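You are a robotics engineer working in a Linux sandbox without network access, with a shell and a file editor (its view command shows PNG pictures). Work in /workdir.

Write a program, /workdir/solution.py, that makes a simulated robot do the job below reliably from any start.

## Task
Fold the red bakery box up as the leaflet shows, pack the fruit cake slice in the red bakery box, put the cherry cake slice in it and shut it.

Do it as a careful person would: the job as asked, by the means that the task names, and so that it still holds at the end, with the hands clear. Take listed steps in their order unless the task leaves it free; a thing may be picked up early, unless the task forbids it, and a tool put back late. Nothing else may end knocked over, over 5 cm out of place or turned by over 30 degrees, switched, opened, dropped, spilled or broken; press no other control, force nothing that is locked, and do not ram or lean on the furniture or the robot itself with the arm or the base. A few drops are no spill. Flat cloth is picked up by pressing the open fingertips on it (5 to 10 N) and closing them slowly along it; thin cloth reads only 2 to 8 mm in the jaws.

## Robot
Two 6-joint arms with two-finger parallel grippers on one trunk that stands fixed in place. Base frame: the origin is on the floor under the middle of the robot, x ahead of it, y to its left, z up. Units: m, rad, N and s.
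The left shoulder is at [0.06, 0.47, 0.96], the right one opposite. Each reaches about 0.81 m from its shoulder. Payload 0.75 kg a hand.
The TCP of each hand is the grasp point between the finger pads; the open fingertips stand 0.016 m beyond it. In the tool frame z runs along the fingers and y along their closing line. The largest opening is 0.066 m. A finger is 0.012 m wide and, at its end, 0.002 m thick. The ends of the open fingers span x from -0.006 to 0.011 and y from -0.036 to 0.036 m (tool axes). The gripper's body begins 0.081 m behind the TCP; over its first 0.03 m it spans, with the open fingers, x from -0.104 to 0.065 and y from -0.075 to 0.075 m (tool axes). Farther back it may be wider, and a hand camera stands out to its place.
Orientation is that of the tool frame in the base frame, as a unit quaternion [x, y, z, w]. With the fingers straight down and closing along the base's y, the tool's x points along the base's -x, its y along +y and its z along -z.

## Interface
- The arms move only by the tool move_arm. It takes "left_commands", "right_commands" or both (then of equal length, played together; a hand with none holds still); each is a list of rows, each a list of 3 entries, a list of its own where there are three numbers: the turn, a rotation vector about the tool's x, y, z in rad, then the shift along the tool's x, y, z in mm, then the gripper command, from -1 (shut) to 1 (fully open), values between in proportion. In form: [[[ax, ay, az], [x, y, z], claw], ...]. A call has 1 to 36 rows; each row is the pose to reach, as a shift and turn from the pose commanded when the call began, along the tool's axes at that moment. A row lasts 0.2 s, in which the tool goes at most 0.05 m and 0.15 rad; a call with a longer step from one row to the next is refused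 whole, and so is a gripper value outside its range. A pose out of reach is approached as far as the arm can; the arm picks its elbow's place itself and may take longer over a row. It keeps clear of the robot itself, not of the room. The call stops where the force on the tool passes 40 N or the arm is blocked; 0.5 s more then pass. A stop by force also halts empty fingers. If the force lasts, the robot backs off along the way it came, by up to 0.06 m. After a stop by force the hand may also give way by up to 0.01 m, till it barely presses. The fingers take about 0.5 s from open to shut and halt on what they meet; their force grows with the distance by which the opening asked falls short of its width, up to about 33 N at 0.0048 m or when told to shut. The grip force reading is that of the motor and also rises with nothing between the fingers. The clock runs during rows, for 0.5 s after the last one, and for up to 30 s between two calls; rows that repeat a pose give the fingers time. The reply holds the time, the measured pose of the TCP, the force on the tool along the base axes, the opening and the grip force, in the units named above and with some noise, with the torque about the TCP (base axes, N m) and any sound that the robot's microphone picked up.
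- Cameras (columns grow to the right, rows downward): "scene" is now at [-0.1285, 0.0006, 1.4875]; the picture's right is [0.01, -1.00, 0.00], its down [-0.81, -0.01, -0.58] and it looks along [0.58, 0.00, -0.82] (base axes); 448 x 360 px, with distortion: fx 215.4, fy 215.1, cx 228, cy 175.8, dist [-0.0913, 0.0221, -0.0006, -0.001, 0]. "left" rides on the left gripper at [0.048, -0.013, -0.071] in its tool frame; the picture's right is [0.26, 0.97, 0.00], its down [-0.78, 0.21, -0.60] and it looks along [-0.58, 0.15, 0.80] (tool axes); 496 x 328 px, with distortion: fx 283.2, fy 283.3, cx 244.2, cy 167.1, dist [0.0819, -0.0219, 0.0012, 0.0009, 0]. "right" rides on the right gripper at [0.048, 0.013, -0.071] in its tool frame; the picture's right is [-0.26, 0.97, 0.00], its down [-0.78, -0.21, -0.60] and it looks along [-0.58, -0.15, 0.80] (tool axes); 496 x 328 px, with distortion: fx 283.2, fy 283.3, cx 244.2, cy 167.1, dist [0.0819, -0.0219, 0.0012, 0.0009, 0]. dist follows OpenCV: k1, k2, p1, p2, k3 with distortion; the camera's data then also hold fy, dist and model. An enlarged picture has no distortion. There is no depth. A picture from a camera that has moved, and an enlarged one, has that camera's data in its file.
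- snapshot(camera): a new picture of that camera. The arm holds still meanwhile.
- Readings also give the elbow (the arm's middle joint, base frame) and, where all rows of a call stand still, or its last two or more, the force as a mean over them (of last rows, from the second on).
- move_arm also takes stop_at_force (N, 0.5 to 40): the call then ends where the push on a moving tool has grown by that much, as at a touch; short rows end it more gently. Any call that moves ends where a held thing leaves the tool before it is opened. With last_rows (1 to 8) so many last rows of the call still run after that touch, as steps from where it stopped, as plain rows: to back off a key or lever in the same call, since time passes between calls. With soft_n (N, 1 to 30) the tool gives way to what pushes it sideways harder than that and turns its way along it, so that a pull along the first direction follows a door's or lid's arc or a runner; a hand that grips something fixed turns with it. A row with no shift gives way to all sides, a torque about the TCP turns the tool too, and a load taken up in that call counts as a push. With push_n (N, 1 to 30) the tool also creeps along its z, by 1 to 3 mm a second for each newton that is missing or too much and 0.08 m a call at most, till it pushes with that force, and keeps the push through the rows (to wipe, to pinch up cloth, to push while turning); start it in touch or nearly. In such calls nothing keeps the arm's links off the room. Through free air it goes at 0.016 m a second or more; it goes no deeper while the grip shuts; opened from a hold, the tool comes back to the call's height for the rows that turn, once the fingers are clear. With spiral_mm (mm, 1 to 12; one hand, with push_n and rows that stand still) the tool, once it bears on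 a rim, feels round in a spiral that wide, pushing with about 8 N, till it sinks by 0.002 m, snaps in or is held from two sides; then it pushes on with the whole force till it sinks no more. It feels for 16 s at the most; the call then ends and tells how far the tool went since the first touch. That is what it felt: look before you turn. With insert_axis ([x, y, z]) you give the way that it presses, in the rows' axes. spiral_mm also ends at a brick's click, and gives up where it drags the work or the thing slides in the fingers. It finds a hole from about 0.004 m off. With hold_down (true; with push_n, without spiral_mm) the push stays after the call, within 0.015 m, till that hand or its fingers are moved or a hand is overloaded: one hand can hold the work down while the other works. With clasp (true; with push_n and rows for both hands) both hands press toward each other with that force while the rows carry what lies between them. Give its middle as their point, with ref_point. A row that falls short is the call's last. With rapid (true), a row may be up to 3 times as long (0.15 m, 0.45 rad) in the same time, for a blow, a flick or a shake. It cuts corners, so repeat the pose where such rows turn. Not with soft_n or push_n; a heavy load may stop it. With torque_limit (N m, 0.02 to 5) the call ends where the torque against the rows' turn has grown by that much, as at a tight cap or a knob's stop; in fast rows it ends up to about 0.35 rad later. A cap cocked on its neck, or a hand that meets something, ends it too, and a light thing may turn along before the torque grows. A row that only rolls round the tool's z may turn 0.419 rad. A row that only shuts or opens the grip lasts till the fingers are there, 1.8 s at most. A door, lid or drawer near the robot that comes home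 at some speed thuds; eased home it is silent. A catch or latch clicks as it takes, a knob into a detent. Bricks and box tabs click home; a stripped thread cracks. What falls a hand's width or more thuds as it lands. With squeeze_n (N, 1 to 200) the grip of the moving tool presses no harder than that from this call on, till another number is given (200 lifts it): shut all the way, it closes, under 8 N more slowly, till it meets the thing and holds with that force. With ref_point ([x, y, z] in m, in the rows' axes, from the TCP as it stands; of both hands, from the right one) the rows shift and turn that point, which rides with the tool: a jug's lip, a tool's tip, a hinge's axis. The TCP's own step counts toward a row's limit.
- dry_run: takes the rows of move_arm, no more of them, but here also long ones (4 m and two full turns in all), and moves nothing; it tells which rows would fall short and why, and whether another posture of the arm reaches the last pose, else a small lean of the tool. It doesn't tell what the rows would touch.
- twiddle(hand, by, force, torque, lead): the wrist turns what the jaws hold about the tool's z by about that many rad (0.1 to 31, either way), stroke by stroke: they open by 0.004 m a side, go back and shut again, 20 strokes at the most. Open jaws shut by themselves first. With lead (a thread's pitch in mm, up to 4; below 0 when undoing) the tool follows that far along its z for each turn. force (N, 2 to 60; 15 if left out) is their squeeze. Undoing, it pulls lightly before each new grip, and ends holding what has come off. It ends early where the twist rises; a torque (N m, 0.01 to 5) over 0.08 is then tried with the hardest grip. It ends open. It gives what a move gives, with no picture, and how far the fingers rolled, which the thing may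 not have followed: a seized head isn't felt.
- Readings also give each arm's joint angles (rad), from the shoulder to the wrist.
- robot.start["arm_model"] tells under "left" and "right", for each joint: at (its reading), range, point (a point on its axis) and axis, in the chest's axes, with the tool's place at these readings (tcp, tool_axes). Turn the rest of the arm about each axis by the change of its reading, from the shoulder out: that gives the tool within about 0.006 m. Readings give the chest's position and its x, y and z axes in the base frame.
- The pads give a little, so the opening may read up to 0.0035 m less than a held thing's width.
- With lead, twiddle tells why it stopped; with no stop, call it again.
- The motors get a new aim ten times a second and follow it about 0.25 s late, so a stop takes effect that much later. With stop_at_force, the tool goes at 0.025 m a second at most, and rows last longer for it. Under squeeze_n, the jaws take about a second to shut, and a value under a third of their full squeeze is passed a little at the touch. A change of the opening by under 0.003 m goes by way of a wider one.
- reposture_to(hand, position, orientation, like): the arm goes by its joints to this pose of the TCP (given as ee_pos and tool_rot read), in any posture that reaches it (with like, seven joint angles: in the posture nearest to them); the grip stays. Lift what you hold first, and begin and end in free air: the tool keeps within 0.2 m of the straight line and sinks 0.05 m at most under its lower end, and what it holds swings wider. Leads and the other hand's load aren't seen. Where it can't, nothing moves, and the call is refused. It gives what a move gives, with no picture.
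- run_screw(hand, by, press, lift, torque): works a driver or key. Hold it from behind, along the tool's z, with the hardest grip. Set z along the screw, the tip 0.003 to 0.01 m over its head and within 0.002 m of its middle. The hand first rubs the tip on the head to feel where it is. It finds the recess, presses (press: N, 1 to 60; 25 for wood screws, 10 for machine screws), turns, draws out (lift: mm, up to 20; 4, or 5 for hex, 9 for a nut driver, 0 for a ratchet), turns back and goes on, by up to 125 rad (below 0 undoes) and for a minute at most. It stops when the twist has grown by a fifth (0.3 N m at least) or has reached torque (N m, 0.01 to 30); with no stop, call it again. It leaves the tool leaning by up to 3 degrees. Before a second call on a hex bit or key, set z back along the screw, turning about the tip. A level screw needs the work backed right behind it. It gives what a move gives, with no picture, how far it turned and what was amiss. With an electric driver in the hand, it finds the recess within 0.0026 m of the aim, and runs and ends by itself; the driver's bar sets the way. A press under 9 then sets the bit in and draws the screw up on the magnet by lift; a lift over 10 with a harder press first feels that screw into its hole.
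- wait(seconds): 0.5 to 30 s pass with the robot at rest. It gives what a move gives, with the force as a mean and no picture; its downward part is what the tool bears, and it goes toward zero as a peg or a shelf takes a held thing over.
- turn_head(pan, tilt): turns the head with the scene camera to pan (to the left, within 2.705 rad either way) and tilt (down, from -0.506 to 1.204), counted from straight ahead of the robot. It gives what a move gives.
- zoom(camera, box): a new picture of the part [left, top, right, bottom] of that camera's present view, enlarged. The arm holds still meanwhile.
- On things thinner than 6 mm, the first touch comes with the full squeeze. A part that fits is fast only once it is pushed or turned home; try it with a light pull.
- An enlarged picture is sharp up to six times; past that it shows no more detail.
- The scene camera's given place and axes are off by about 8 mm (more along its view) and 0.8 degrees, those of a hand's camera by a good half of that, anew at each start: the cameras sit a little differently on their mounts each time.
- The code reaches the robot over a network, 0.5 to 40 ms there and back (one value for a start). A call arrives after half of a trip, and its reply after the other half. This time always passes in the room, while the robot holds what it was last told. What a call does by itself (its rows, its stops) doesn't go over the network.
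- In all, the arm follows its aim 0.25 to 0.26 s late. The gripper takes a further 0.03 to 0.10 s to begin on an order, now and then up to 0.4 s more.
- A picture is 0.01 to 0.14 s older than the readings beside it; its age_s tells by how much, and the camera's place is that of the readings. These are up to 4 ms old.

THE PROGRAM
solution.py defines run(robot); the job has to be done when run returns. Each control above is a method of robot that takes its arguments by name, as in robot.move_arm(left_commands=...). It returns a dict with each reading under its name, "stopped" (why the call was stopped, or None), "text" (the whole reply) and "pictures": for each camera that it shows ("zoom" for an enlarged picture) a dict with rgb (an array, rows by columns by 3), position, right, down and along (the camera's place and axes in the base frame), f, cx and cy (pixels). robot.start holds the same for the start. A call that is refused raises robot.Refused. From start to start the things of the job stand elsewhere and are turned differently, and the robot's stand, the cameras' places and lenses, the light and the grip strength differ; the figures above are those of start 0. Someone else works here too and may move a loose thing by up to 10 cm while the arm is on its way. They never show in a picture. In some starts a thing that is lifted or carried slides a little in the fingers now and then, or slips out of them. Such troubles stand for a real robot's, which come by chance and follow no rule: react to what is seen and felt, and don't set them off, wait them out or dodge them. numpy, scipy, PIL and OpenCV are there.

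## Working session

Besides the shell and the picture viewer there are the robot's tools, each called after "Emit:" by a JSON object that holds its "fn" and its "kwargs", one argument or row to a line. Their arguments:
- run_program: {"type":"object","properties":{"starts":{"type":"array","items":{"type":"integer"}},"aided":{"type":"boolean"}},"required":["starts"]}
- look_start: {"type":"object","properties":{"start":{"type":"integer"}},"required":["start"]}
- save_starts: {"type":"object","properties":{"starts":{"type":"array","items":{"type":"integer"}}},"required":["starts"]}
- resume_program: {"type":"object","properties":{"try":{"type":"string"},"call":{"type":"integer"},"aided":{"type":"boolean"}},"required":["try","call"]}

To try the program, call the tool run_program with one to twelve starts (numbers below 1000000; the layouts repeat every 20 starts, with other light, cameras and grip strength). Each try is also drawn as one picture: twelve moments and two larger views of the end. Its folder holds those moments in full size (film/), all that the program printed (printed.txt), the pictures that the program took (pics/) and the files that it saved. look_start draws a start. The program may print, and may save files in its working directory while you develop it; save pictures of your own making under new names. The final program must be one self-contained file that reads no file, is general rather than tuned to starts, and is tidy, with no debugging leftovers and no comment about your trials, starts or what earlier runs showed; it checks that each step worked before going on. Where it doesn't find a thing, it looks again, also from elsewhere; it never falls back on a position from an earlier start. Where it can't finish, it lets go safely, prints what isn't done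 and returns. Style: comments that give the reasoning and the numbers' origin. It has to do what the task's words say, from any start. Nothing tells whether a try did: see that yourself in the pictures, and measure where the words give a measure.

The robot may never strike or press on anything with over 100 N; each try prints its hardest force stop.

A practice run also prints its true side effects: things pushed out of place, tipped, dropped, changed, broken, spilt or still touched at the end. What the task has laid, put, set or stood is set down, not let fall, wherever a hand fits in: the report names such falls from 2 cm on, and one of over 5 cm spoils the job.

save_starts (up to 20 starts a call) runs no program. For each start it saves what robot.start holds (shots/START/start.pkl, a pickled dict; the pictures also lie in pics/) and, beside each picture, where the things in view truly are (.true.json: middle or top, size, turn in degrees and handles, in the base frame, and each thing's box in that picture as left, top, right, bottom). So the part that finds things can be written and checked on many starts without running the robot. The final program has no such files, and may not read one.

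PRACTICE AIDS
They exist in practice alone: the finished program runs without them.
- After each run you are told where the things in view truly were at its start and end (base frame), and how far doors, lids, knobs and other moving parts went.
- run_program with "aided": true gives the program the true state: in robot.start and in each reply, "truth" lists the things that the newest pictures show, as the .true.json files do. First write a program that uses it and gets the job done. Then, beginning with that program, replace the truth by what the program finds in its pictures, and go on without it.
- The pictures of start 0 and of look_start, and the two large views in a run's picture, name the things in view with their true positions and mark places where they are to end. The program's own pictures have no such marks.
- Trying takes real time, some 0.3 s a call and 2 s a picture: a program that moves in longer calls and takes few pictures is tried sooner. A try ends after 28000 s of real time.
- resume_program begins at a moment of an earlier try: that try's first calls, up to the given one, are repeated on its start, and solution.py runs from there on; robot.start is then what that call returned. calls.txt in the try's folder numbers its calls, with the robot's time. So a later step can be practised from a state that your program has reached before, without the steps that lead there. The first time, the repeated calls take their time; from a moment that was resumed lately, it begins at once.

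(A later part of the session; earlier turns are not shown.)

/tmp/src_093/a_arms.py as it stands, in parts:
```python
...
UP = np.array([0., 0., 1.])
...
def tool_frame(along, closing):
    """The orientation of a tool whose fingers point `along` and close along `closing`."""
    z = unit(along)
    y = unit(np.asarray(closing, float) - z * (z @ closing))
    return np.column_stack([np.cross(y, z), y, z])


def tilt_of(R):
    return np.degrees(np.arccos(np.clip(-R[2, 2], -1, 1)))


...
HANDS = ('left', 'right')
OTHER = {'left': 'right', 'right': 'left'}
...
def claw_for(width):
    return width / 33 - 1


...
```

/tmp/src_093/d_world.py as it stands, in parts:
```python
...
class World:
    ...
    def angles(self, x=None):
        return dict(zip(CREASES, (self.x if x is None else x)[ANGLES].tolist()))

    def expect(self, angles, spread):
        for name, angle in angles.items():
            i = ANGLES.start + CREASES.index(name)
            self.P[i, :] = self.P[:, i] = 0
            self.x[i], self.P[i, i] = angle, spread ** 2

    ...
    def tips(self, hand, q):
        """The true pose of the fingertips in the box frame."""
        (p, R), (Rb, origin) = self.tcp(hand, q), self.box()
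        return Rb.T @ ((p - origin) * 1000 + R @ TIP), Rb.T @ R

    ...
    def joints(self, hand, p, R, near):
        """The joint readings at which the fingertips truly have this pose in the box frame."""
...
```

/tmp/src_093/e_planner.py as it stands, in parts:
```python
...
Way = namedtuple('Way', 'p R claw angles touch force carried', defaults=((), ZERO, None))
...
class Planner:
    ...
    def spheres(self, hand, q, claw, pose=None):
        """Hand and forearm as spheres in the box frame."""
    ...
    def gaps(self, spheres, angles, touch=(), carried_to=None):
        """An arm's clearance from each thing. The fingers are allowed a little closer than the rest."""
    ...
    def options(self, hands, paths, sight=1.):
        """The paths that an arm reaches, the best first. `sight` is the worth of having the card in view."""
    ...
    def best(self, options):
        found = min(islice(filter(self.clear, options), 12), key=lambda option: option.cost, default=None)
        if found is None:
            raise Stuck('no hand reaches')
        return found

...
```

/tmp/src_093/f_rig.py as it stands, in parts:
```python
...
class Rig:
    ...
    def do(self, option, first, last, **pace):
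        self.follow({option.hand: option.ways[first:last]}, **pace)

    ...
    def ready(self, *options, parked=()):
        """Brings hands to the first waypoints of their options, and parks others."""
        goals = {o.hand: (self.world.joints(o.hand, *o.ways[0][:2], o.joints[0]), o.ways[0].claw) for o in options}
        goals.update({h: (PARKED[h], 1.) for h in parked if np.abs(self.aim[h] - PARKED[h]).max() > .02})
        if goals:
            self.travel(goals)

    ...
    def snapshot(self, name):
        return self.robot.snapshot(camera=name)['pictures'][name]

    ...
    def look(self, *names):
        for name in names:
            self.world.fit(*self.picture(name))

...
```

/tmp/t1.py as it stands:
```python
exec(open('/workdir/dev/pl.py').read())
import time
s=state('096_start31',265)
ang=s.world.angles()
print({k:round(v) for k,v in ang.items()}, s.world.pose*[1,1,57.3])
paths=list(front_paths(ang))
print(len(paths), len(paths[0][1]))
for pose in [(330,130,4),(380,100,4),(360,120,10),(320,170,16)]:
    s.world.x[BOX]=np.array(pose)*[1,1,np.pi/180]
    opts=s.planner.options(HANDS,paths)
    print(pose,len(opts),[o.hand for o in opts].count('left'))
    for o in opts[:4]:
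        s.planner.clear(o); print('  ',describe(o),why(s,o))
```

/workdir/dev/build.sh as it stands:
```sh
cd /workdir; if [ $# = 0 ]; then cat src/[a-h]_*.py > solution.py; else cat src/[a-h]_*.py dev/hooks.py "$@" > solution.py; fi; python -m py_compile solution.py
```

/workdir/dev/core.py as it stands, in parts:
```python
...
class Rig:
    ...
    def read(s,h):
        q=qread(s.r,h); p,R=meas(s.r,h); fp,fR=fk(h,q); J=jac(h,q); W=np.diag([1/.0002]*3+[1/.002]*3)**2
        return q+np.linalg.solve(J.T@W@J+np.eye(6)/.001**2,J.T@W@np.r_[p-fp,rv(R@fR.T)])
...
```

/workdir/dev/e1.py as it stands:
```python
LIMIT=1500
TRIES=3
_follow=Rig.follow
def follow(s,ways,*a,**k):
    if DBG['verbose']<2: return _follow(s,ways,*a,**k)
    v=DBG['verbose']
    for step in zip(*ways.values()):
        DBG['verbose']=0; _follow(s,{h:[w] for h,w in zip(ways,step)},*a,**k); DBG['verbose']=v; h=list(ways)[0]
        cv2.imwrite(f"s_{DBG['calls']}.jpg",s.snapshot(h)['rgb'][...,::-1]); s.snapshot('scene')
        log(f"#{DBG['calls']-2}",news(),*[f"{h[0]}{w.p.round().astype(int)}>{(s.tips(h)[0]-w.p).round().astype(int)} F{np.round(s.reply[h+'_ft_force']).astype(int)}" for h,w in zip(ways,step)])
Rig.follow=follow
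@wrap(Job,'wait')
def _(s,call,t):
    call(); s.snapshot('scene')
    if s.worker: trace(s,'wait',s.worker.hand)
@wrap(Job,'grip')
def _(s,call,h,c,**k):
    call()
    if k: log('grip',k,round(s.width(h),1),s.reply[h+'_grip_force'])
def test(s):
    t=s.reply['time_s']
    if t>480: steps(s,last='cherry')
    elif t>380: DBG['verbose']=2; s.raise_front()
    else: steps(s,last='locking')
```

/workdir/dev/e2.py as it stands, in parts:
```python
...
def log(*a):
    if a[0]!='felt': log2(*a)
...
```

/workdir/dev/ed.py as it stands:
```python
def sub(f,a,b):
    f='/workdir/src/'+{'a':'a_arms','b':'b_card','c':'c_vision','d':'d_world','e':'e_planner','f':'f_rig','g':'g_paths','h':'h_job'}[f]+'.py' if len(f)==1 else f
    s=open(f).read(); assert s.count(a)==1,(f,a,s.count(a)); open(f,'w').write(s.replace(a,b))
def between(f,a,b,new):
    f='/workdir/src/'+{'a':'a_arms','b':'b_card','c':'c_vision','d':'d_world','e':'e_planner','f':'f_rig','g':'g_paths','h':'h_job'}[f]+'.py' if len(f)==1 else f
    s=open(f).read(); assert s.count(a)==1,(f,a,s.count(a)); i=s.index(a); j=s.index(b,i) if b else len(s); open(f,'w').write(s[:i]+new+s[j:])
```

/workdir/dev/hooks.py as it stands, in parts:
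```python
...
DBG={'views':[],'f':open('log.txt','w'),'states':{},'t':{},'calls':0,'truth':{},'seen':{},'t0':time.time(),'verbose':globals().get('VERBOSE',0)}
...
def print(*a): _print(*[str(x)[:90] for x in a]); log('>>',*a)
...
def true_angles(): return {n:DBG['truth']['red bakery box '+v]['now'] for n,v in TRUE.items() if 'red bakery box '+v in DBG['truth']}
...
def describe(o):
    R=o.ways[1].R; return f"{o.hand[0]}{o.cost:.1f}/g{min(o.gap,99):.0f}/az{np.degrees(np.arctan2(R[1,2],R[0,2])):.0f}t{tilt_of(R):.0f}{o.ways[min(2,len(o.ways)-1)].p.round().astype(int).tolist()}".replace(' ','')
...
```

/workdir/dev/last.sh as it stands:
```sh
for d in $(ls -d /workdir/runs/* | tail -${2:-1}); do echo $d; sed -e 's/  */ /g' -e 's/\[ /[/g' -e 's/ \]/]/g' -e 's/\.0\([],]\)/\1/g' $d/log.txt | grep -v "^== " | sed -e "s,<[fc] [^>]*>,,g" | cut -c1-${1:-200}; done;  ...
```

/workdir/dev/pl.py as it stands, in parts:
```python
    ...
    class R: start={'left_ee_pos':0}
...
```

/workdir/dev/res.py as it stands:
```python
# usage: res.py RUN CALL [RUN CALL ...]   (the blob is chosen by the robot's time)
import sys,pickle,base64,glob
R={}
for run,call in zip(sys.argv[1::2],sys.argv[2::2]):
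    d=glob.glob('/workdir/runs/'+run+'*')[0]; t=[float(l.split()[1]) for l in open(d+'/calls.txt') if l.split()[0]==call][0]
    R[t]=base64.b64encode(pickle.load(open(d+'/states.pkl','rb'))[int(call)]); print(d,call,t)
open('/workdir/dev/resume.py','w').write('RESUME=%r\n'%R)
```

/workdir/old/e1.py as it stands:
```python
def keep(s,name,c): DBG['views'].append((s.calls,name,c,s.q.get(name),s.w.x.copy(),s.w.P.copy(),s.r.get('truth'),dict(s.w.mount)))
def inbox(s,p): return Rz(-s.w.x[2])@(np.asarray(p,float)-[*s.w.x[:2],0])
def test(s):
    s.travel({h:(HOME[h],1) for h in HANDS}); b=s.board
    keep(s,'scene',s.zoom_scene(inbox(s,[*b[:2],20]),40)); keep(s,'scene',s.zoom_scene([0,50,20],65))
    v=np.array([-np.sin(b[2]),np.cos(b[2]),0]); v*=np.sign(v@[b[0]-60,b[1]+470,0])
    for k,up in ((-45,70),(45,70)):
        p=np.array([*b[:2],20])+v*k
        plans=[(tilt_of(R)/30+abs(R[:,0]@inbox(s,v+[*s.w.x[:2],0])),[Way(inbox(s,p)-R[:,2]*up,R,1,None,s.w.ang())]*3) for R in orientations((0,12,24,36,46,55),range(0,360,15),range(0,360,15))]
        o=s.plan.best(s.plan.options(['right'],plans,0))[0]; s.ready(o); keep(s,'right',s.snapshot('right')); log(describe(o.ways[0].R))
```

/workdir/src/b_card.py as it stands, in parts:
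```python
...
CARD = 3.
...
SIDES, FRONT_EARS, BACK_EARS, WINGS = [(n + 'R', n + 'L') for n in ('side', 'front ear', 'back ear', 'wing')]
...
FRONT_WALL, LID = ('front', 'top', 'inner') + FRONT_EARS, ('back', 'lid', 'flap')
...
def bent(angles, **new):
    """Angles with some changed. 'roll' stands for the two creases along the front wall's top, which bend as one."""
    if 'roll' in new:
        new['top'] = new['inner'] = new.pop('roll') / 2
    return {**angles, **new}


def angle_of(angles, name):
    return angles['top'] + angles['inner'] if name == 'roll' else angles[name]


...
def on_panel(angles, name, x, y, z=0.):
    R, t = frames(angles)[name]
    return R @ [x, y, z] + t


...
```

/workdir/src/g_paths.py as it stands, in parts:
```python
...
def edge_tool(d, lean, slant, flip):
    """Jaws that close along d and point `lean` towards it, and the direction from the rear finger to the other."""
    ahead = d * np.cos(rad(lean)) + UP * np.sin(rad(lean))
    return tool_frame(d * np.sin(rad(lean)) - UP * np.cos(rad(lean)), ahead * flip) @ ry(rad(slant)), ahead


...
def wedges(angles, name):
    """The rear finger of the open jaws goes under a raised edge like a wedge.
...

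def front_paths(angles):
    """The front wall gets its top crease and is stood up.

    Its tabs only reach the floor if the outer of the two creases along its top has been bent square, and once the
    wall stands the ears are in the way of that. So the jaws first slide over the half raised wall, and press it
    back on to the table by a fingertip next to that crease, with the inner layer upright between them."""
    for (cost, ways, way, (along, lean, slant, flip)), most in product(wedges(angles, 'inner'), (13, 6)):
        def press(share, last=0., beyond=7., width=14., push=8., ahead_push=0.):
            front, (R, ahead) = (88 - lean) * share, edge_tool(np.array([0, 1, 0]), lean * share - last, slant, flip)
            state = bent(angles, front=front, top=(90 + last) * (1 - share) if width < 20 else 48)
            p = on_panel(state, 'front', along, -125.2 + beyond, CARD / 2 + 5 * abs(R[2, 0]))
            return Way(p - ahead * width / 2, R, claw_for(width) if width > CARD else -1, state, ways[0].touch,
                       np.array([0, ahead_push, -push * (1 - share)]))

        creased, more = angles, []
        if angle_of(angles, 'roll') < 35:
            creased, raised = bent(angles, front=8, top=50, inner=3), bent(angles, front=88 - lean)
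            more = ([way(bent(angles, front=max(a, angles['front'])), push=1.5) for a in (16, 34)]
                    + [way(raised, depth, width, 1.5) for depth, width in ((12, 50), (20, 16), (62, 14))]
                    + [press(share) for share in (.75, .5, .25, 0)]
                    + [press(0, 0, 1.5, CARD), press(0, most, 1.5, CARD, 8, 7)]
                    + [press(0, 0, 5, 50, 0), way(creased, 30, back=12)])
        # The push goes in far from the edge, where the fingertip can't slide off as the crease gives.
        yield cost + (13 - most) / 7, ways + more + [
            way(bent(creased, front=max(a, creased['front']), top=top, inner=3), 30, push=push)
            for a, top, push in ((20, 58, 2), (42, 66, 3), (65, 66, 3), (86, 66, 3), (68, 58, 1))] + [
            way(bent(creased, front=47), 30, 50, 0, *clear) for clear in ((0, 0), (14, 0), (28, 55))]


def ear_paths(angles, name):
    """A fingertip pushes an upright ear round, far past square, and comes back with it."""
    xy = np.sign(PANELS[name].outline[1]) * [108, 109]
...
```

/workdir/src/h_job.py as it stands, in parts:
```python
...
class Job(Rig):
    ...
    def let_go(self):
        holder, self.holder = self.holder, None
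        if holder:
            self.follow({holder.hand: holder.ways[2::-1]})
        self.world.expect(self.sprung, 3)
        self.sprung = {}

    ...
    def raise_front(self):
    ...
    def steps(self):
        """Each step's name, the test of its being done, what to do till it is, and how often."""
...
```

```bash
cd /workdir && cat src/b_card.py src/d_world.py
```

```text
# ------------------------------------------------------------------------------------------------------ things

# Sizes measured in pictures of the things as they lie on the table.
CARD = 3.
BOARD, SLICE = (130, 190, 10), (100, 48, 20)

Panel = namedtuple('Panel', 'parent hinge axis outline')


def mirrored(points):
    return [(-x, y) for x, y in points]


def symmetric(points):
    return points + mirrored(points)[::-1]


def pair_of(name, parents, hinge, axis, outline):
    return {name + 'R': Panel(parents[0], hinge, axis, outline),
            name + 'L': Panel(parents[-1], (-hinge[0], hinge[1]), (axis[0], -axis[1]), mirrored(outline))}


# The flat blank. A crease's angle is 0 when flat and 90 in the finished box. The front wall is double: 'top' is
# the strip along its upper edge, and 'inner' the layer whose tabs click into the floor.
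SIDES, FRONT_EARS, BACK_EARS, WINGS = [(n + 'R', n + 'L') for n in ('side', 'front ear', 'back ear', 'wing')]
PANELS = {
    'floor': Panel(None, (0, 0), (1, 0), symmetric([(76.5, -74), (76.5, 74)])),
    **pair_of('side', ['floor'], (76.5, 0), (0, -1), [(76.5, -70.7), (127.8, -70.7), (127.8, 70.7), (76.5, 70.7)]),
    **pair_of('front ear', SIDES, (0, -70.7), (-1, 0),
              [(80, -70.7), (80, -130.3), (116.5, -130.3), (126.3, -111.5), (126.3, -70.7)]),
    **pair_of('back ear', SIDES, (0, 70.7), (1, 0),
              [(80, 70.7), (80, 129.3), (116.5, 129.3), (126.3, 110), (126.3, 70.7)]),
    'front': Panel('floor', (0, -74), (-1, 0), symmetric([(78, -74), (78, -125.2)])),
    'top': Panel('front', (0, -125.2), (-1, 0), symmetric([(74.5, -125.2), (74.5, -132)])),
    'inner': Panel('top', (0, -132), (-1, 0), symmetric([(74, -132), (71.3, -181.2)])),
    'back': Panel('floor', (0, 74), (1, 0), symmetric([(77.5, 74), (77.5, 125.2)])),
    'lid': Panel('back', (0, 125.2), (1, 0), symmetric([(72.5, 125.2), (72.5, 263.2)])),
    **pair_of('wing', ['lid'], (72, 0), (0, -1),
              [(72, 131.5), (80, 133.7), (88, 138.7), (96, 146.7), (104, 157), (116, 178), (116, 239.5), (72, 257)]),
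    'flap': Panel('lid', (0, 263.2), (1, 0), symmetric([(68, 263.2), (56.5, 307)]))}
NAMES = list(PANELS)
CREASES = NAMES[1:]
RIMS = {name: half_planes(panel.outline) for name, panel in PANELS.items()}
FLAT = dict.fromkeys(CREASES, 0.)
FRONT_WALL, LID = ('front', 'top', 'inner') + FRONT_EARS, ('back', 'lid', 'flap')


def family(name):
    """A panel and all that hangs on it."""
    return (name,) + tuple(m for child in CREASES if PANELS[child].parent == name for m in family(child))


def moved_by(creases):
    return [name for name in NAMES if any(name in family('top' if c == 'roll' else c) for c in creases)]


def bent(angles, **new):
    """Angles with some changed. 'roll' stands for the two creases along the front wall's top, which bend as one."""
    if 'roll' in new:
        new['top'] = new['inner'] = new.pop('roll') / 2
    return {**angles, **new}


def angle_of(angles, name):
    return angles['top'] + angles['inner'] if name == 'roll' else angles[name]


def between_states(first, last, count):
    return [{k: first[k] + (last[k] - first[k]) * t for k in first} for t in np.linspace(0, 1, count)]


def exact_frames(angles):
    """For each panel the turn and shift that take the flat blank (z = 0 in mid card) into the box frame."""
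    found = {'floor': (np.eye(3), UP * CARD / 2)}
    for name in CREASES:
        parent, hinge, axis, _ = PANELS[name]
        R, t = found[parent]
        Q = rx(rad(angles[name]) * axis[0]) if axis[0] else ry(rad(angles[name]) * axis[1])
        o = np.array([*hinge, 0.])
        found[name] = R @ Q, t + R @ (o - Q @ o)
    return found


@lru_cache(2000)
def kept_frames(values):
    return exact_frames(dict(zip(CREASES, values)))


def frames(angles):
    return kept_frames(tuple(round(angles[name], 1) for name in CREASES))


def on_panel(angles, name, x, y, z=0.):
    R, t = frames(angles)[name]
    return R @ [x, y, z] + t


def inward(angles, name):
    """The way in which a panel moves as it is folded further."""
    return frames(angles)[name][0][:, 2]


def card_polygons(angles, names=NAMES):
    found = frames(angles)
    return [np.array(PANELS[n].outline) @ found[n][0][:, :2].T + found[n][1] for n in names]


def edge_samples():
    """Points every 4 mm along the blank's cut edges: panel, x, y and the outward direction."""
    rows = []
    for index, name in enumerate(CREASES, 1):
        corners = np.array(PANELS[name].outline)
        for a, b in zip(corners, np.roll(corners, -1, 0)):
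            out = unit([b[1] - a[1], a[0] - b[0]])
            out *= np.sign(out @ (a - corners.mean(0)))
            count = max(1, int(norm(b - a) / 4))
            for p in a + np.outer((np.arange(count) + .5) / count, b - a):
                if any(outside(RIMS[other], p + out * .8) < .01 for other in NAMES if other != name):
                    continue
                if name != 'inner' or out[1] > -.9 or not 24 < abs(p[0]) < 61:
                    rows.append([index, *p, *out])
                elif 27 < abs(p[0]) < 58:  # a tab
                    rows.append([index, *(p + out * 3), *out])
    for side in (1, -1):  # the slots in the floor
        for x in side * np.arange(27, 59, 4.):
            rows += [[0, x, -66.2, 0, -1], [0, x, -70.2, 0, 1]]
        rows += [[0, side * 24, -68.2, side, 0], [0, side * 60.5, -68.2, -side, 0]] * 2
    return np.array(rows)


EDGES = edge_samples()


def edges_of(names):
    return np.isin(EDGES[:, 0], [NAMES.index(name) for name in names])


def edge_points(angles, eye, rows=EDGES, face=None):
    """Edge samples in the box frame, on the face that is turned to the eye.

    Also gives their outward directions, their panels' normals and how squarely the eye looks on these."""
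    found, index = exact_frames(angles), rows[:, 0].astype(int)
    R, t = [np.array([found[name][k] for name in NAMES])[index] for k in (0, 1)]
    points, normals = R[:, :, 0] * rows[:, 1:2] + R[:, :, 1] * rows[:, 2:3] + t, R[:, :, 2]
    facing = ((eye - points) * normals).sum(1) / norm(eye - points, axis=1)
    face = np.sign(facing) if face is None else face
    return (points + normals * face[:, None] * CARD / 2, R[:, :, 0] * rows[:, 3:4] + R[:, :, 1] * rows[:, 4:5],
            normals, facing)


def outline(angles):
    return edge_points(angles, UP * 500)[0]


def hidden(angles, eye, points, rows=EDGES):
    """Which edge samples lie behind another panel."""
    behind = np.zeros(len(points), bool)
    for index, (name, (R, t)) in enumerate(exact_frames(angles).items()):
        e, q = (eye - t) @ R, (points - t) @ R
        s = e[2] / (e[2] - q[:, 2] + 1e-9)
        crossing = e + (q - e) * s[:, None]
        behind |= (rows[:, 0] != index) & (s > 0) & (q[:, 2] * e[2] < 0) & (outside(RIMS[name], crossing) < 1)
    return behind


# --------------------------------------------------------------------------------------------------- the filter

# The state: the box's pose, its creases, the scene camera's shift and turn, and for each arm its joints' offsets
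# (6), a shift and turn of the whole (6), the joints' give under load (4) and a shift and turn that fade as the arm
# moves on (6). The spreads follow the stated errors: 8 mm and 0.8 degrees, and some mm and 2 to 6 degrees.
BOX, ANGLES, SCENE = slice(0, 3), slice(3, 17), slice(17, 23)
ARM = {'left': slice(23, 45), 'right': slice(45, 67)}
ARM_SPREAD = np.r_[.015, .02, .025, [.045] * 3, 9, 9, 7, [.008] * 3, .002, .004, .02, .02, [1.5] * 3, [.009] * 3]
SPREAD = np.r_[18, 18, .06, [.3] * 14, [7] * 3, [.011] * 3, ARM_SPREAD, ARM_SPREAD]


class World:
    """A Kalman filter for where the box, its panels, the fingertips and the cameras truly are."""

    def __init__(self):
        self.x, self.P, self.mount = np.zeros(len(SPREAD)), np.diag(SPREAD ** 2), {}

    @property
    def pose(self):
        return self.x[BOX].copy()

    def box(self, x=None):
        x = self.x if x is None else x
        return rz(x[2]), np.r_[x[:2] / 1000, TABLE]

    def angles(self, x=None):
        return dict(zip(CREASES, (self.x if x is None else x)[ANGLES].tolist()))

    def expect(self, angles, spread):
        for name, angle in angles.items():
            i = ANGLES.start + CREASES.index(name)
            self.P[i, :] = self.P[:, i] = 0
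            self.x[i], self.P[i, i] = angle, spread ** 2

    def box_may_have_moved(self, mm):
        self.P[BOX, BOX] += np.diag([mm, mm, mm / 160]) ** 2

    def arm_moved(self, hand, way):
        i, kept = np.arange(ARM[hand].stop - 6, ARM[hand].stop), np.exp(-way / 1.5)
        self.x[i] *= kept
        self.P[i, :] *= kept
        self.P[:, i] *= kept
        self.P[i, i] += (1 - kept ** 2) * ARM_SPREAD[-6:] ** 2

    def tcp(self, hand, q, x=None):
        """The true pose of the TCP at these joint readings."""
        a = (self.x if x is None else x)[ARM[hand]]
        load = gravity(hand, q)[1:5] - [5, 3, 0, 0]  # counted from a middling posture
        p, R = forward(hand, q + a[:6] + np.r_[0, a[12:16] * load, 0])
        return p + (a[6:9] + a[16:19]) / 1000, rotation(a[9:12] + a[19:22]) @ R

    def tips(self, hand, q):
        """The true pose of the fingertips in the box frame."""
        (p, R), (Rb, origin) = self.tcp(hand, q), self.box()
        return Rb.T @ ((p - origin) * 1000 + R @ TIP), Rb.T @ R

    def rough_joints(self, hand, p, R):
        """Joint readings for any number of fingertip poses in the box frame, without the give under load."""
        a, (Rb, origin) = self.x[ARM[hand]], self.box()
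        p = origin + ((p - R @ TIP) @ Rb.T - a[6:9] - a[16:19]) / 1000
        return inverse(hand, p, rotation(-a[9:12] - a[19:22]) @ Rb @ R) - a[:6]

    def joints(self, hand, p, R, near):
        """The joint readings at which the fingertips truly have this pose in the box frame."""
        q, (Rb, origin) = self.rough_joints(hand, p, R), self.box()
        q = q if np.abs(q - near).max() < 1.5 else near
        p, R, lever = origin + Rb @ (p - R @ TIP) / 1000, Rb @ R, np.array([1, 1, 1, .2, .2, .2])
        for _ in range(8):
            at, turned = self.tcp(hand, q)
            error = np.r_[p - at, rotvec(R @ turned.T)] * lever
            if np.abs(error).max() < 1e-4:
                break
            J = jacobian(hand, q) * lever[:, None]
            q = q + np.clip(np.linalg.solve(J.T @ J + 1e-6 * np.eye(6), J.T @ error), -.3, .3)
        if np.abs(error).max() > 2e-3 or (q < Q_LOW + .02).any() or (q > Q_HIGH - .02).any() or q[2] < .3:
            raise Stuck(f'the {hand} hand does not reach')
        return q

    def camera(self, name, picture, q=None, x=None):
        """A picture's camera with its true place and axes in the base frame."""
        if name == 'scene':
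            error = (self.x if x is None else x)[SCENE]
            return nudged(picture, error[:3] / 1000, error[3:])
        p, R = self.tcp(name, q, x)
        return carried({**picture, **self.mount[name]}, R, p + R @ self.mount[name]['position'] / 1000)

    def camera_in_box(self, name, picture, q=None, x=None):
        return seen_from(self.camera(name, picture, q, x), *self.box(x))

    def derivatives(self, function, *parts):
        """The derivatives of a function of the state by the parts of the state that it depends on."""
        now, steps = function(self.x), np.diag(.01 * np.sqrt(np.diag(self.P)))
        H = np.zeros((len(now), len(self.x)))
        for j in np.r_[parts]:
            H[:, j] = (function(self.x + steps[j]) - now) / steps[j, j]
        return H

    def felt(self, hand, q, point, z):
        """Takes in that a point of the tool touches something z over the table, unless that is hard to believe."""
        def height(x):
            p, R = self.tcp(hand, q, x)
            return (p[2:] - TABLE) * 1000 + R[2] @ point

        H, error = self.derivatives(height, ARM[hand])[0], z - height(self.x)[0]
        variance = H @ self.P @ H + .7 ** 2
        if abs(error) < 3 * np.sqrt(variance) + 2:
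            gain = self.P @ H / variance
            self.x, self.P = self.x + gain * error, self.P - np.outer(gain, gain) * variance

    def fit(self, name, picture, q, reach=8, without=()):
        """Takes in the card's edges in a picture, looking at least `reach` pixels from where they are due."""
        r, g, b = smooth(picture['rgb'], .7).transpose(2, 0, 1)
        redness, robot = r - (g + b) / 2, robot_mask(picture['rgb'])
        first = self.camera_in_box(name, picture, q)

        def shown(x):  # all that one picture can tell: the camera's pose in the box frame, and the creases
            camera = self.camera_in_box(name, picture, q, x)
            return np.r_[camera['position'], 100 * rotvec(axes_of(camera) @ axes_of(first).T), x[ANGLES]]

        H = self.derivatives(shown, BOX, SCENE if name == 'scene' else ARM[name])
        H[6:, ANGLES] = np.eye(len(CREASES))
        root = np.linalg.cholesky(H @ self.P @ H.T + 1e-6 * np.eye(len(H)))
        gain, z = self.P @ H.T @ np.linalg.inv(root).T, np.zeros(len(H))
        # The less sure the camera's pose, the farther the edges may be from their places.
        drift = root[:3] / norm(first['position']) + np.cross(root[3:6].T / 100, first['along']).T
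        reach = int(np.clip(1.5 * first['f'] * norm(axes_of(first)[:, :2].T @ drift) + 4, reach, 35))
        for pixels in [reach] + [n for n in (25, 15, 8, 5, 3, 3) if n < reach]:
            x = self.x + gain @ z
            camera = self.camera_in_box(name, picture, q, x)
            i, found, across, face = find_card_edges(camera, self.angles(x), redness, robot, pixels, without)
            if len(i) < 8:
                return

            def misses(d):
                moved, angles = nudged(camera, d[:3], d[3:6] / 100), dict(zip(CREASES, x[ANGLES] + d[6:]))
                points = edge_points(angles, moved['position'], EDGES[i], face)[0]
                return ((project(moved, points) - found) * across).sum(1)

            residuals = misses(np.zeros(len(z)))
            J = np.column_stack([(misses(e * .02) - residuals) / .02 for e in np.eye(len(z))]) @ root
            # Neighbouring samples share their errors, so each counts a quarter.
            step, information = robust_step(J, residuals, z, np.maximum(.8, pixels / 2 * .8 ** np.arange(8)), .25)
            z = z + step
        self.x = self.x + gain @ z
        self.P = self.P - gain @ (np.eye(len(z)) - np.linalg.inv(information)) @ gain.T
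```

```bash
cd /workdir && ls runs/096_start31 | grep -v '^v[0-9]' | head -20; diff <(sed -n '/^def wedges/,/^def ear_paths/p' /tmp/src_093/g_paths.py) <(sed -n '/^def wedges/,/^def ear_paths/p' src/g_paths.py); grep -E "plan|measured|==" runs/096_start31/log.txt | sed -n 14,34p | cut -c1-200
cat >> /tmp/t1.py <<'E'
o=opts[0]
for i,w in enumerate(o.ways):
    sp=s.planner.spheres(o.hand,o.joints[i],w.claw,(w.p,w.R))
    g=s.planner.gaps(sp,w.angles,w.touch)
    print(i,w.p.round(),round(tilt_of(w.R)),{k:round(w.angles[k]) for k in('front','top','inner')},{k:round(v) for k,v in g.items() if v<12})
E
python /tmp/t1.py | tail -25
```

```text
calls.txt
film
film.png
log.txt
pics
printed.txt
solution.py
states.pkl
views.pkl
7c7
<     for along, lean, slant, flip in product((0, -16, 16), (40, 32, 24), (0, -10, 10, -20, 20), (1, -1)):
---
>     for along, lean, slant, flip in product((0, -25, 25, -50, 50), (40, 32, 24), range(-20, 21, 10), (1, -1)):
20c20
<         yield ((40 - lean) / 30 + abs(slant) / 20 + abs(along) / 50,
---
>         yield ((40 - lean) / 30 + abs(slant) / 20 + abs(along) / 100,
47,48c47,48
<     for cost, ways, way, (along, lean, slant, flip) in wedges(angles, 'inner'):
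<         def press(share, last=0., beyond=7., width=14., push=8.):
---
>     for (cost, ways, way, (along, lean, slant, flip)), most in product(wedges(angles, 'inner'), (13, 6)):
>         def press(share, last=0., beyond=7., width=14., push=8., ahead_push=0.):
53c53
<                        -UP * push * (1 - share))
---
>                        np.array([0, ahead_push, -push * (1 - share)]))
60c60,61
<                     + [press(share) for share in (.75, .5, .25, 0)] + [press(0, last, 1.5, CARD) for last in (0, 5)]
---
>                     + [press(share) for share in (.75, .5, .25, 0)]
>                     + [press(0, 0, 1.5, CARD), press(0, most, 1.5, CARD, 8, 7)]
63c64
<         yield cost, ways + more + [
---
>         yield cost + (13 - most) / 7, ways + more + [
#133 t153 measured sideL 39(40) [345. 160.  60.] 
#135 t153 measured feR 0(-0) [345. 160.  60.] 
#137 t153 measured feL 1(0) [345. 160.  60.] 
#139 t153 measured front 0(0) top -2(-0) inner 2(-0) [345. 160.  60.] 
#140 plan r1.7/g29/az0t32[-106,-16,36] l0.9/g13/az180t12[30,0,4] 1s
#161 t184 measured sideL 78(79) [345. 159.  60.] sideL=79
== raising sideL #161 t184 real 210
#161 plan r0.9/g25/az60t22[90,-109,33] l1.1/g17/az-90t20[76,25,27] 21s
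#189 t226 measured sideR 82(82) feR 79(81) [337. 139.  -2.] sideR=82 feR=81 <r 336 129 z2 -3 t0>
== folding front earR #189 t226 real 265
#189 plan r1.3/g15/az150t30[-103,-109,33] l1.4/g17/az-90t20[-76,25,27] 40s
#215 t273 measured sideL 80(79) feL 81(82) [361.  99. -14.] sideL=79 feL=82
== folding front earL #215 t273 real 331
#215 plan r1.8/g14/az108t33[16,-170,15] l0.0/g36/az0t0[0,0,3] 0s
>> raising the front wall: stopped in row 5 (right hand): the force on the tool passed its limit at 48 N (the readings are from after the stop); the commanded pose is now the measured one
#233 t291 measured sideR 81(82) [362.  99. -14.] 
#235 t291 measured sideL 80(79) [362.  99. -14.] 
#237 t291 measured feR 80(80) [362.  99. -14.] 
#239 t291 measured feL 80(82) [362.  99. -14.] 
#243 t291 measured front -1(0) top 1(-0) inner 0(-0) [362.  99. -14.] 
#244 plan r1.3/g19/az105t41[0,-170,18] l0.0/g36/az0t0[0,0,3] 0s
0 [ -25. -168.   72.] 26 {'front': -1, 'top': 7, 'inner': 8} {}
1 [ -25. -168.   24.] 26 {'front': -1, 'top': 7, 'inner': 8} {}
2 [ -25. -168.   12.] 26 {'front': -1, 'top': 7, 'inner': 8} {}
3 [ -25. -152.   12.] 26 {'front': -1, 'top': 7, 'inner': 8} {}
4 [  50. -145.   42.] 31 {'front': 16, 'top': 7, 'inner': 8} {}
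5 [  50. -127.   70.] 31 {'front': 34, 'top': 7, 'inner': 8} {}
6 [ 50. -84. 100.] 31 {'front': 64, 'top': 7, 'inner': 8} {}
7 [ 50. -98.  86.] 31 {'front': 64, 'top': 7, 'inner': 8} {}
8 [ 50. -91.  44.] 31 {'front': 64, 'top': 7, 'inner': 8} {'front earR': 6, 'inner': -2}
9 [ -25. -109.   34.] 21 {'front': 48, 'top': 22, 'inner': 8} {}
10 [ -25. -117.   25.] 16 {'front': 32, 'top': 45, 'inner': 8} {}
11 [ -25. -123.   15.] 12 {'front': 16, 'top': 68, 'inner': 8} {}
12 [ -25. -125.    4.] 10 {'front': 0, 'top': 90, 'inner': 8} {}
13 [ -25. -125.    4.] 10 {'front': 0, 'top': 90, 'inner': 8} {}
14 [ -25. -125.    4.] 16 {'front': 0, 'top': 103, 'inner': 8} {'trunk': 7, 'front earL': 9}
15 [ -25. -145.    4.] 10 {'front': 0, 'top': 48, 'inner': 8} {}
16 [  50. -130.   39.] 31 {'front': 8, 'top': 50, 'inner': 3} {}
17 [  50. -105.   55.] 31 {'front': 20, 'top': 58, 'inner': 3} {'front earR': 9}
18 [ 50. -82.  71.] 31 {'front': 42, 'top': 66, 'inner': 3} {}
19 [ 50. -56.  78.] 31 {'front': 65, 'top': 66, 'inner': 3} {'front earR': 11}
20 [ 50. -32.  75.] 31 {'front': 86, 'top': 66, 'inner': 3} {}
21 [ 50. -55.  81.] 31 {'front': 68, 'top': 58, 'inner': 3} {}
22 [ 50. -83.  75.] 31 {'front': 47, 'top': 50, 'inner': 3} {}
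23 [ 50. -97.  75.] 31 {'front': 47, 'top': 50, 'inner': 3} {}
24 [  50. -111.  130.] 31 {'front': 47, 'top': 50, 'inner': 3} {}
```

```bash
cd /workdir && cat > /tmp/e.py <<'E'
exec(open('/workdir/dev/ed.py').read())
between('g','def front_paths(angles):','def ear_paths','''def front_paths(angles):
    """The front wall gets its top crease and is stood up.

    Its tabs only reach the floor if the outer of the two creases along its top has been bent past square, and once
    the wall stands the ears are in the way of that. So the jaws first slide over the half raised wall, and press it
    back on to the table by a fingertip next to that crease, with the inner layer upright between them."""
    for cost, ways, way, (along, lean, slant, flip) in wedges(angles, 'inner'):
        def press(share, last=0., beyond=7., width=14., push=8., ahead_push=0.):
            front, (R, ahead) = (88 - lean) * share, edge_tool(np.array([0, 1, 0]), lean * share - last, slant, flip)
            state = bent(angles, front=front, top=(90 + last) * (1 - share) if width < 20 else 48)
            p = on_panel(state, 'front', along, -125.2 + beyond, CARD / 2 + 5 * abs(R[2, 0]))
            return Way(p - ahead * width / 2, R, claw_for(width) if width > CARD else -1, state, ways[0].touch,
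                       np.array([0, ahead_push, -push * (1 - share)]))

        creased, creasings = angles, [(0, [])]
        if angle_of(angles, 'roll') < 35:
            creased, raised = bent(angles, front=8, top=50, inner=3), bent(angles, front=88 - lean)
            first = ([way(bent(angles, front=max(a, angles['front'])), push=1.5) for a in (16, 34)]
                     + [way(raised, depth, width, 1.5) for depth, width in ((12, 50), (20, 16), (62, 14))]
                     + [press(share) for share in (.75, .5, .25, 0)] + [press(0, 0, 1.5, CARD)])
            last = [press(0, 0, 5, 50, 0), way(creased, 30, back=12)]
            creasings = [(extra, first + [press(0, most, 1.5, CARD, 8, 7)] + last) for extra, most in ((0, 13), (1, 6))]
        # The push goes in far from the edge, where the fingertip can't slide off as the crease gives.
        raising = [way(bent(creased, front=max(a, creased['front']), top=top, inner=3), 30, push=push)
                   for a, top, push in ((20, 58, 2), (42, 66, 3), (65, 66, 3), (86, 66, 3), (68, 58, 1))]
        leaving = [way(bent(creased, front=47), 30, 50, 0, *clear) for clear in ((0, 0), (14, 0), (28, 55))]
        for extra, creasing in creasings:
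            yield cost + extra, ways + creasing + raising + leaving


''')
E
python /tmp/e.py; grep -n "^def ear_paths" src/g_paths.py; python /tmp/t1.py | head -22
```

```text
179:def ear_paths(angles, name):
{'sideR': 81, 'sideL': 79, 'front earR': 81, 'front earL': 80, 'back earR': 0, 'back earL': 0, 'front': -1, 'top': 7, 'inner': 8, 'back': -1, 'lid': 2, 'wingR': -1, 'wingL': 2, 'flap': -3} [363.7  99.7 -13.8]
300 25
(330, 130, 4) 74 0
   r2.4/g10/az90t40[-25,-169,19] {}
   r2.6/g9/az90t40[-50,-169,19] {}
   r2.7/g10/az90t32[-25,-168,15] {}
   r4.1/g4/az90t24[-25,-168,11] {'front earL': (4, 8)}
(380, 100, 4) 79 0
   r2.0/g10/az90t40[-25,-169,19] {}
   r2.3/g9/az90t40[-50,-169,19] {}
   r2.2/g10/az90t32[-25,-168,15] {}
   r3.8/g4/az90t24[-25,-168,11] {'front earL': (4, 8)}
(360, 120, 10) 63 0
   r2.1/g9/az90t40[-50,-169,19] {}
   r2.3/g9/az90t32[-50,-168,15] {}
   r3.2/g7/az90t24[-50,-168,11] {'front earL': (7, 8)}
   r4.4/g3/az75t41[0,-169,19] {'inner': (3, 9)}
(320, 170, 16) 39 0
   r3.3/g9/az75t41[-50,-169,19] {}
   r3.0/g11/az90t40[-50,-169,19] {}
   r3.5/g9/az72t33[-50,-168,15] {}
   r4.0/g7/az67t26[-50,-168,12] {'front earL': (7, 8)}
```

```bash
cd /workdir && python - <<'E'
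s=open('dev/e1.py').read()
s=s[:s.index('def test(s):')]+'''def test(s):
    t=s.reply['time_s']
    if t>480: steps(s,last='cherry')
    else:
        DBG['verbose']=2; s.raise_front(); DBG['verbose']=0; steps(s,last='locking')
'''
open('dev/e1.py','w').write(s)
E
sh dev/build.sh dev/resume.py dev/e1.py
```

```text
(no output)
```

Emit:
{"fn": "resume_program", "kwargs": {
  "try": "runs/096_start31",
  "call": 265,
  "aided": true
}}

```text
start 31: the program ran to its end; ended at 527 s after 192 calls; force stops 0; side effects: none; picture: runs/100_start31/film.png
truly, at the start (base frame, m): red bakery box middle [0.326, 0.133, 0.741], turned 55.0 degrees; fruit cake slice middle [0.49, -0.087, 0.76], turned -48.0 degrees; red bakery box inside top [0.325, 0.134, 0.743], turned 55.0 degrees; cherry cake slice middle [0.56, -0.03, 0.76], turned -55.0 degrees; red bakery box left front ear middle [0.351, -0.008, 0.741], turned to -0.0 degrees (shut 90.0, open 0.0); red bakery box right side middle [0.384, 0.217, 0.741], turned to -0.0 degrees (shut 90.0, open 0.0); red bakery box left side middle [0.268, 0.049, 0.741], turned to -0.0 degrees (shut 90.0, open 0.0); red bakery box right back ear middle [0.303, 0.273, 0.741], turned to 0.0 degrees (shut 90.0, open 0.0); red bakery box wall top middle [0.432, 0.06, 0.741], turned to -0.0 degrees (shut 90.0, open 0.0); red bakery box inner wall middle [0.456, 0.044, 0.741], turned to 0.0 degrees (shut 90.0, open 0.0); red bakery box right front ear middle [0.467, 0.16, 0.741], turned to -0.0 degrees (shut 90.0, open 0.0); red bakery box front wall middle [0.409, 0.076, 0.741], turned to -0.0 degrees (shut 90.0, open 0.0); serving board middle [0.525, -0.058, 0.745], turned -51.0 degrees; red bakery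 box back wall middle [0.244, 0.189, 0.741], turned to -0.0 degrees (shut 90.0, open 0.0); red bakery box right lid wing middle [0.216, 0.32, 0.741], turned to 0.0 degrees (shut 90.0, open 0.0); red bakery box lid middle [0.167, 0.243, 0.741], turned to 0.0 degrees (shut 90.0, open 0.0)
truly, at the end (base frame, m): red bakery box middle [0.354, 0.079, 0.741], turned 2.0 degrees; fruit cake slice middle [0.49, -0.087, 0.76], turned -48.0 degrees; red bakery box inside top [0.354, 0.081, 0.743], turned 2.0 degrees; cherry cake slice middle [0.56, -0.03, 0.76], turned -55.0 degrees; red bakery box right back ear middle [0.427, 0.181, 0.767], turned to -0.3 degrees (shut 90.0, open 0.0); red bakery box right side middle [0.431, 0.082, 0.767], turned to 88.5 degrees (shut 90.0, open 0.0); red bakery box back wall middle [0.35, 0.179, 0.742], turned to 0.1 degrees (shut 90.0, open 0.0); red bakery box wall top middle [0.357, 0.008, 0.794], turned to 73.6 degrees (shut 90.0, open 0.0); red bakery box right front ear middle [0.405, 0.01, 0.768], turned to 89.6 degrees (shut 90.0, open 0.0); red bakery box inner wall middle [0.357, 0.012, 0.769], turned to 105.3 degrees (shut 90.0, open 0.0); red bakery box front wall middle [0.357, 0.005, 0.767], turned to 89.7 degrees (shut 90.0, open 0.0); red bakery box left back ear middle [0.272, 0.175, 0.767], turned to -1.4 degrees (shut 90.0, open 0.0); red bakery box left side middle [0.277, 0.076, 0.767], turned to 88.5 degrees (shut 90.0, open 0.0); red bakery box lid middle [0.346, 0.273, 0.742], turned to -0.2 degrees (shut 90.0, open 0.0); red bakery box right lid wing middle [0.437, 0.28, 0.742], turned to 0.2 degrees (shut 90.0, open 0.0); red bakery box left lid wing middle [0.255, 0.272, 0.742], turned to 0.1 degrees (shut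 90.0, open 0.0)
truly, parts that move: red bakery box left front ear turns from 90 (shut) to 0 (open) degrees: -0 at the start, -0 to 112.1 on the way, 89.6 at the end; red bakery box right side turns from 90 (shut) to 0 (open) degrees: -0 at the start, -0 to 90.4 on the way, 88.5 at the end; red bakery box left side turns from 90 (shut) to 0 (open) degrees: -0 at the start, -0 to 91.8 on the way, 88.5 at the end; red bakery box right back ear turns from 90 (shut) to 0 (open) degrees: 0 at the start, -0.3 to 0 on the way, -0.3 at the end; red bakery box wall top turns from 90 (shut) to 0 (open) degrees: -0 at the start, -0 to 94.8 on the way, 73.6 at the end; red bakery box inner wall turns from 90 (shut) to 0 (open) degrees: 0 at the start, 0 to 108.3 on the way, 105.3 at the end; red bakery box right front ear turns from 90 (shut) to 0 (open) degrees: -0 at the start, -0 to 108.2 on the way, 89.6 at the end; red bakery box front wall turns from 90 (shut) to 0 (open) degrees: -0 at the start, -0.1 to 90.5 on the way, 89.7 at the end
```

```bash
cd /workdir && sh dev/last.sh 170 1 | tail -70
```

```text
/workdir/runs/100_start31
#265 plan r2.1/g12/az90t40[0,-169,19] l0.8/g21/az-60t12[0,30,4] 49s
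#270 sideR=82 sideL=79 feR=80 feL=82 top=5 inner=10 <r 362 90 z1 -14 t0>   l[-1 32 16]>[-1 -2 1] F[-7 8 6]
#273 l[0 30 4]>[-5 2 -1] F[-7 7 17]
#277 r[0 -169 31]>[-1 -2 0] F[-6 -6 8]
#281 r[0 -169 19]>[0 0 0] F[-5 -7 7]
#284 r[0 -153 19]>[2 1 1] F[-6 -9 5]
#287 front=11 top=11 inner=16 r[0 -145 49]>[2 2 -1] F[1 -1 -8]
#290 front=27 top=14 inner=19 r[0 -128 78]>[2 1 -2] F[1 -1 -8]
#293 front=39 r[0 -111 94]>[2 -1 -3] F[0 -1 -9]
#296 front=42 r[0 -120 76]>[-1 0 3] F[1 1 5]
#299 top=6 inner=8 <r 365 89 z1 -14 t0> r[0 -102 38]>[3 0 0] F[-6 -12 6]
#302 front=31 inner=11 r[0 -115 25]>[0 -1 -2] F[-7 -10 4]
#305 front=22 top=17 inner=23 r[0 -120 18]>[0 -1 -1] F[-4 -6 6]
#308 front=16 top=25 inner=28 r[0 -124 11]>[0 0 2] F[-5 -9 6]
#311 front=1 top=51 r[0 -125 3]>[0 -1 0] F[-7 -13 8]
#314 top=74 inner=19 r[0 -125 3]>[0 -1 0] F[-6 -13 9]
#317 top=93 inner=14 r[0 -125 3]>[0 0 1] F[-11 -26 10]
#321 wait r[0 -125 4] F[-8 -22 10] w2.3
#322 front=5 top=53 r[0 -145 3]>[1 1 3] F[9 16 -6]
#325 front=8 r[0 -132 47]>[1 -1 -1] F[8 9 -9]
#328 front=14 top=57 r[0 -109 60]>[1 0 2] F[-6 -10 5]
#331 front=32 top=67 r[0 -85 77]>[-1 0 0] F[-8 -11 3]
#334 front=42 top=80 inner=18 r[0 -60 84]>[0 0 -2] F[-9 -12 4]
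#337 feR=94 feL=97 front=56 top=85 r[0 -36 81]>[0 -1 -1] F[-8 -14 5]
#341 wait r[0 -36 80] F[-6 -11 5] w49.8
#342 feR=81 feL=82 front=40 top=77 r[0 -59 86]>[0 0 1] F[10 13 -6]
#345 front=26 top=68 r[0 -87 81]>[0 0 0] F[9 10 -7]
#348 top=53 inner=13 r[0 -101 81]>[0 0 0] F[9 12 -6]
#351 r[0 -115 136]>[0 0 0] F[9 11 -6]
#358 t391 measured front 27(26) top 34(53) inner 33(13) [368. 99. -14.] 
#358 plan r1.0/g24/az105t41[0,-118,84] l-0.7/g21/az-60t12[0,30,4] 1s
#365 wait feR=95 feL=98 front=68 top=78 inner=18 r[0 -37 81] F[-8 -12 4] w49.6
#369 t406 measured front 33(34) top 35(53) inner 34(13) [368. 99. -14.] feR=81 feL=82 front=34 top=53 inner=13
#379 moved l0.5/g33/az0t0[76,0,27] [350. 90. 4.] [351. 90. 4.] <r 350 80 z2 4 t0>
#369 plan r1.7/g25/az90t20[-35,-84,62] l0.9/g18/az-120t12[36,36,4] 15s
!! 394 stopped in row 1 (right hand): the held thing left the tool; the commanded pose is now the measured one
#415 wait sideR=88 sideL=88 feR=90 feL=90 front=90 top=74 inner=105 r[-34 -68 71] F[2 3 -6] w29.9
#420 t480 measured sideR 81(88) sideL 78(88) feR 78(90) feL 79(90) front 89(90) top 56(74) inner 56(105) [354. 89. 3.] 
#420 plan r1.6/g27/az90t20[-35,-80,35] l0.9/g17/az-120t12[36,36,4] 0s
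#449 wait <r 354 79 z1 2 t0> r[-35 -70 72] F[7 14 -4] w30.1
#454 t526 measured sideL 78(88) feR 79(90) feL 79(90) front 89(90) top 56(74) inner 56(105) [356. 89. 2.] 
#457 t526 measured front 88(90) [356. 89. 2.] 
END 288 526.1 {'move_arm': (91, 166), 'zoom': (18, 8), 'snapshot': (76, 36), 'wait': (5, 16), 'reposture_to': (2, 1)} 
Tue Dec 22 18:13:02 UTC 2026
```

```bash
cd /workdir && sed -n '375,416p' runs/100_start31/calls.txt | cut -c1-200; grep -h -B3 -A3 "heard" runs/096_start23/log.txt runs/096_start26/log.txt runs/096_start38/log.txt runs/096_start29/log.txt | cut -c1-190 | head -60
```

```text
375 418.2 s move_arm
376 419.9 s move_arm
377 421.6 s move_arm
378 421.6 s zoom
379 421.7 s snapshot
380 427.4 s move_arm
381 427.4 s zoom
382 427.5 s snapshot
383 427.6 s snapshot
384 428.8 s move_arm
385 429.8 s move_arm
386 429.8 s snapshot
387 431.0 s move_arm
388 434.4 s move_arm
389 435.5 s move_arm
390 439.2 s move_arm
391 440.7 s move_arm
392 441.6 s move_arm
393 442.9 s move_arm
394 444.1 s move_arm
395 444.9 s reposture_to
396 445.6 s reposture_to
397 446.4 s move_arm
398 447.8 s move_arm
399 449.1 s move_arm
400 450.4 s move_arm
401 451.2 s move_arm
402 452.5 s move_arm
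403 453.2 s move_arm
404 454.6 s move_arm
405 456.4 s move_arm
406 458.1 s move_arm
407 459.9 s move_arm
408 461.6 s move_arm
409 463.7 s move_arm
410 466.3 s move_arm
411 467.8 s move_arm
412 469.1 s move_arm
413 470.8 s move_arm
414 474.4 s wait
415 474.4 s snapshot
416 474.4 s snapshot
#349 t424 measured beL 78(79) [370.  79.  -2.] beL=79
== folding back earL #349 t424 real 537
#349 plan l0.9/g35/az0t0[-12,-71,29] 0s
!! 356 heard: click, click
#358 wait sideR=89 beR=90 beL=90 back=90 lid=4 <r 364 174 z75 -3 t90> l[-11 121 148] F[-8  5 20] w9.3
#365 t452 measured back 36(37) lid 5(4) [367.  79.  -2.] beR=84 beL=84 back=37 <r 361 79 z1 -1 t0>
== raising the back wall #365 t452 real 569
--
== raising the front wall #219 t280 real 370
#219 plan r1.7/g32/az90t20[-35,-88,67] l0.9/g18/az-120t12[36,36,4] 0s
!! 236 stopped in row 1 (right hand): the held thing left the tool; the commanded pose is now the measured one
!! 237 heard: click, click
#249 t317 measured front 90(90) [353.  95.  11.] sideR=89 sideL=89 feR=90 feL=90 front=90 top=80 inner=99
== locking the front wall #249 t317 real 414
#249 plan l0.8/g20/az0t0[88,109,33] r0.5/g20/az0t0[-50,-71,29] 0s
--
== raising the front wall #233 t304 real 368
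#242 moved l0.4/g31/az0t0[76,0,27] [380. 100.   4.] [378.  99.   4.]  <r 370 101 z1 4 t0>
#233 plan r2.1/g22/az63t22[-35,-88,68] l0.4/g31/az0t0[76,25,27] 12s
!! 262 heard: click, click
#270 t352 measured front 90(90) [375.  98.   4.] sideR=91 sideL=89 feR=90 feL=90 front=90 top=79 inner=100 <r 367 101 z1 4 t0>
== locking the front wall #270 t352 real 424
#270 plan l0.7/g19/az0t0[87,109,33] r0.6/g20/az0t0[-50,-71,29] 0s
--
== raising the front wall #225 t268 real 348
#225 plan r2.3/g14/az63t22[-35,-88,67] l0.4/g31/az0t0[76,25,27] 0s
!! 246 stopped in row 1 (right hand): the held thing left the tool; the commanded pose is now the measured one
!! 251 heard: click, click
#259 t313 measured front 89(90) [361. 109.   3.] sideR=92 sideL=89 feR=90 feL=90 front=90 top=79 inner=100 <r 357 105 z1 3 t0>
== locking the front wall #259 t313 real 399
#259 plan l0.9/g20/az-90t12[89,109,33] r0.7/g16/az0t0[-50,-71,29] 0s
```

```bash
cd /workdir && python dev/res.py 100_start31 420 && python - <<'E'
s=open('dev/e1.py').read()
s=s[:s.index('def test(s):')]+'''def test(s):
    s.let_go()
    angles=bent(s.world.angles(),front=90,top=75,inner=105,**dict.fromkeys(SIDES+FRONT_EARS,89))
    s.world.expect(angles,1)
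    def paths():
        for x,flip in product((0,),(1,-1)):
            R=tool_frame(-UP,[flip,0,0]); p=np.array([x,-70.,56.])
            yield 0,[Way(p+UP*u,R,-1,angles,FRONT_WALL,-UP*f) for u,f in ((50,0),(8,0),(0,3),(0,10),(0,16),(0,22),(0,27),(0,0),(8,0),(50,0))]
    o=s.planner.best(s.planner.options(HANDS,paths(),.5)); log(describe(o))
    s.ready(o,parked=[OTHER[o.hand]]); s.look(o.hand); s.do(o,1,2); s.look(o.hand)
    for i in range(2,10):
        s.do(o,i,i+1); s.snapshot('scene'); t=true_angles(); log(i,[round(t[k],1) for k in ('front','top','inner')],s.tips(o.hand)[0].round(1),s.reply[o.hand+'_ft_force'])
'''
open('dev/e2.py','w').write(s)
E
sh dev/build.sh dev/resume.py dev/e2.py
```

```text
/workdir/runs/100_start31 420 479.7
```

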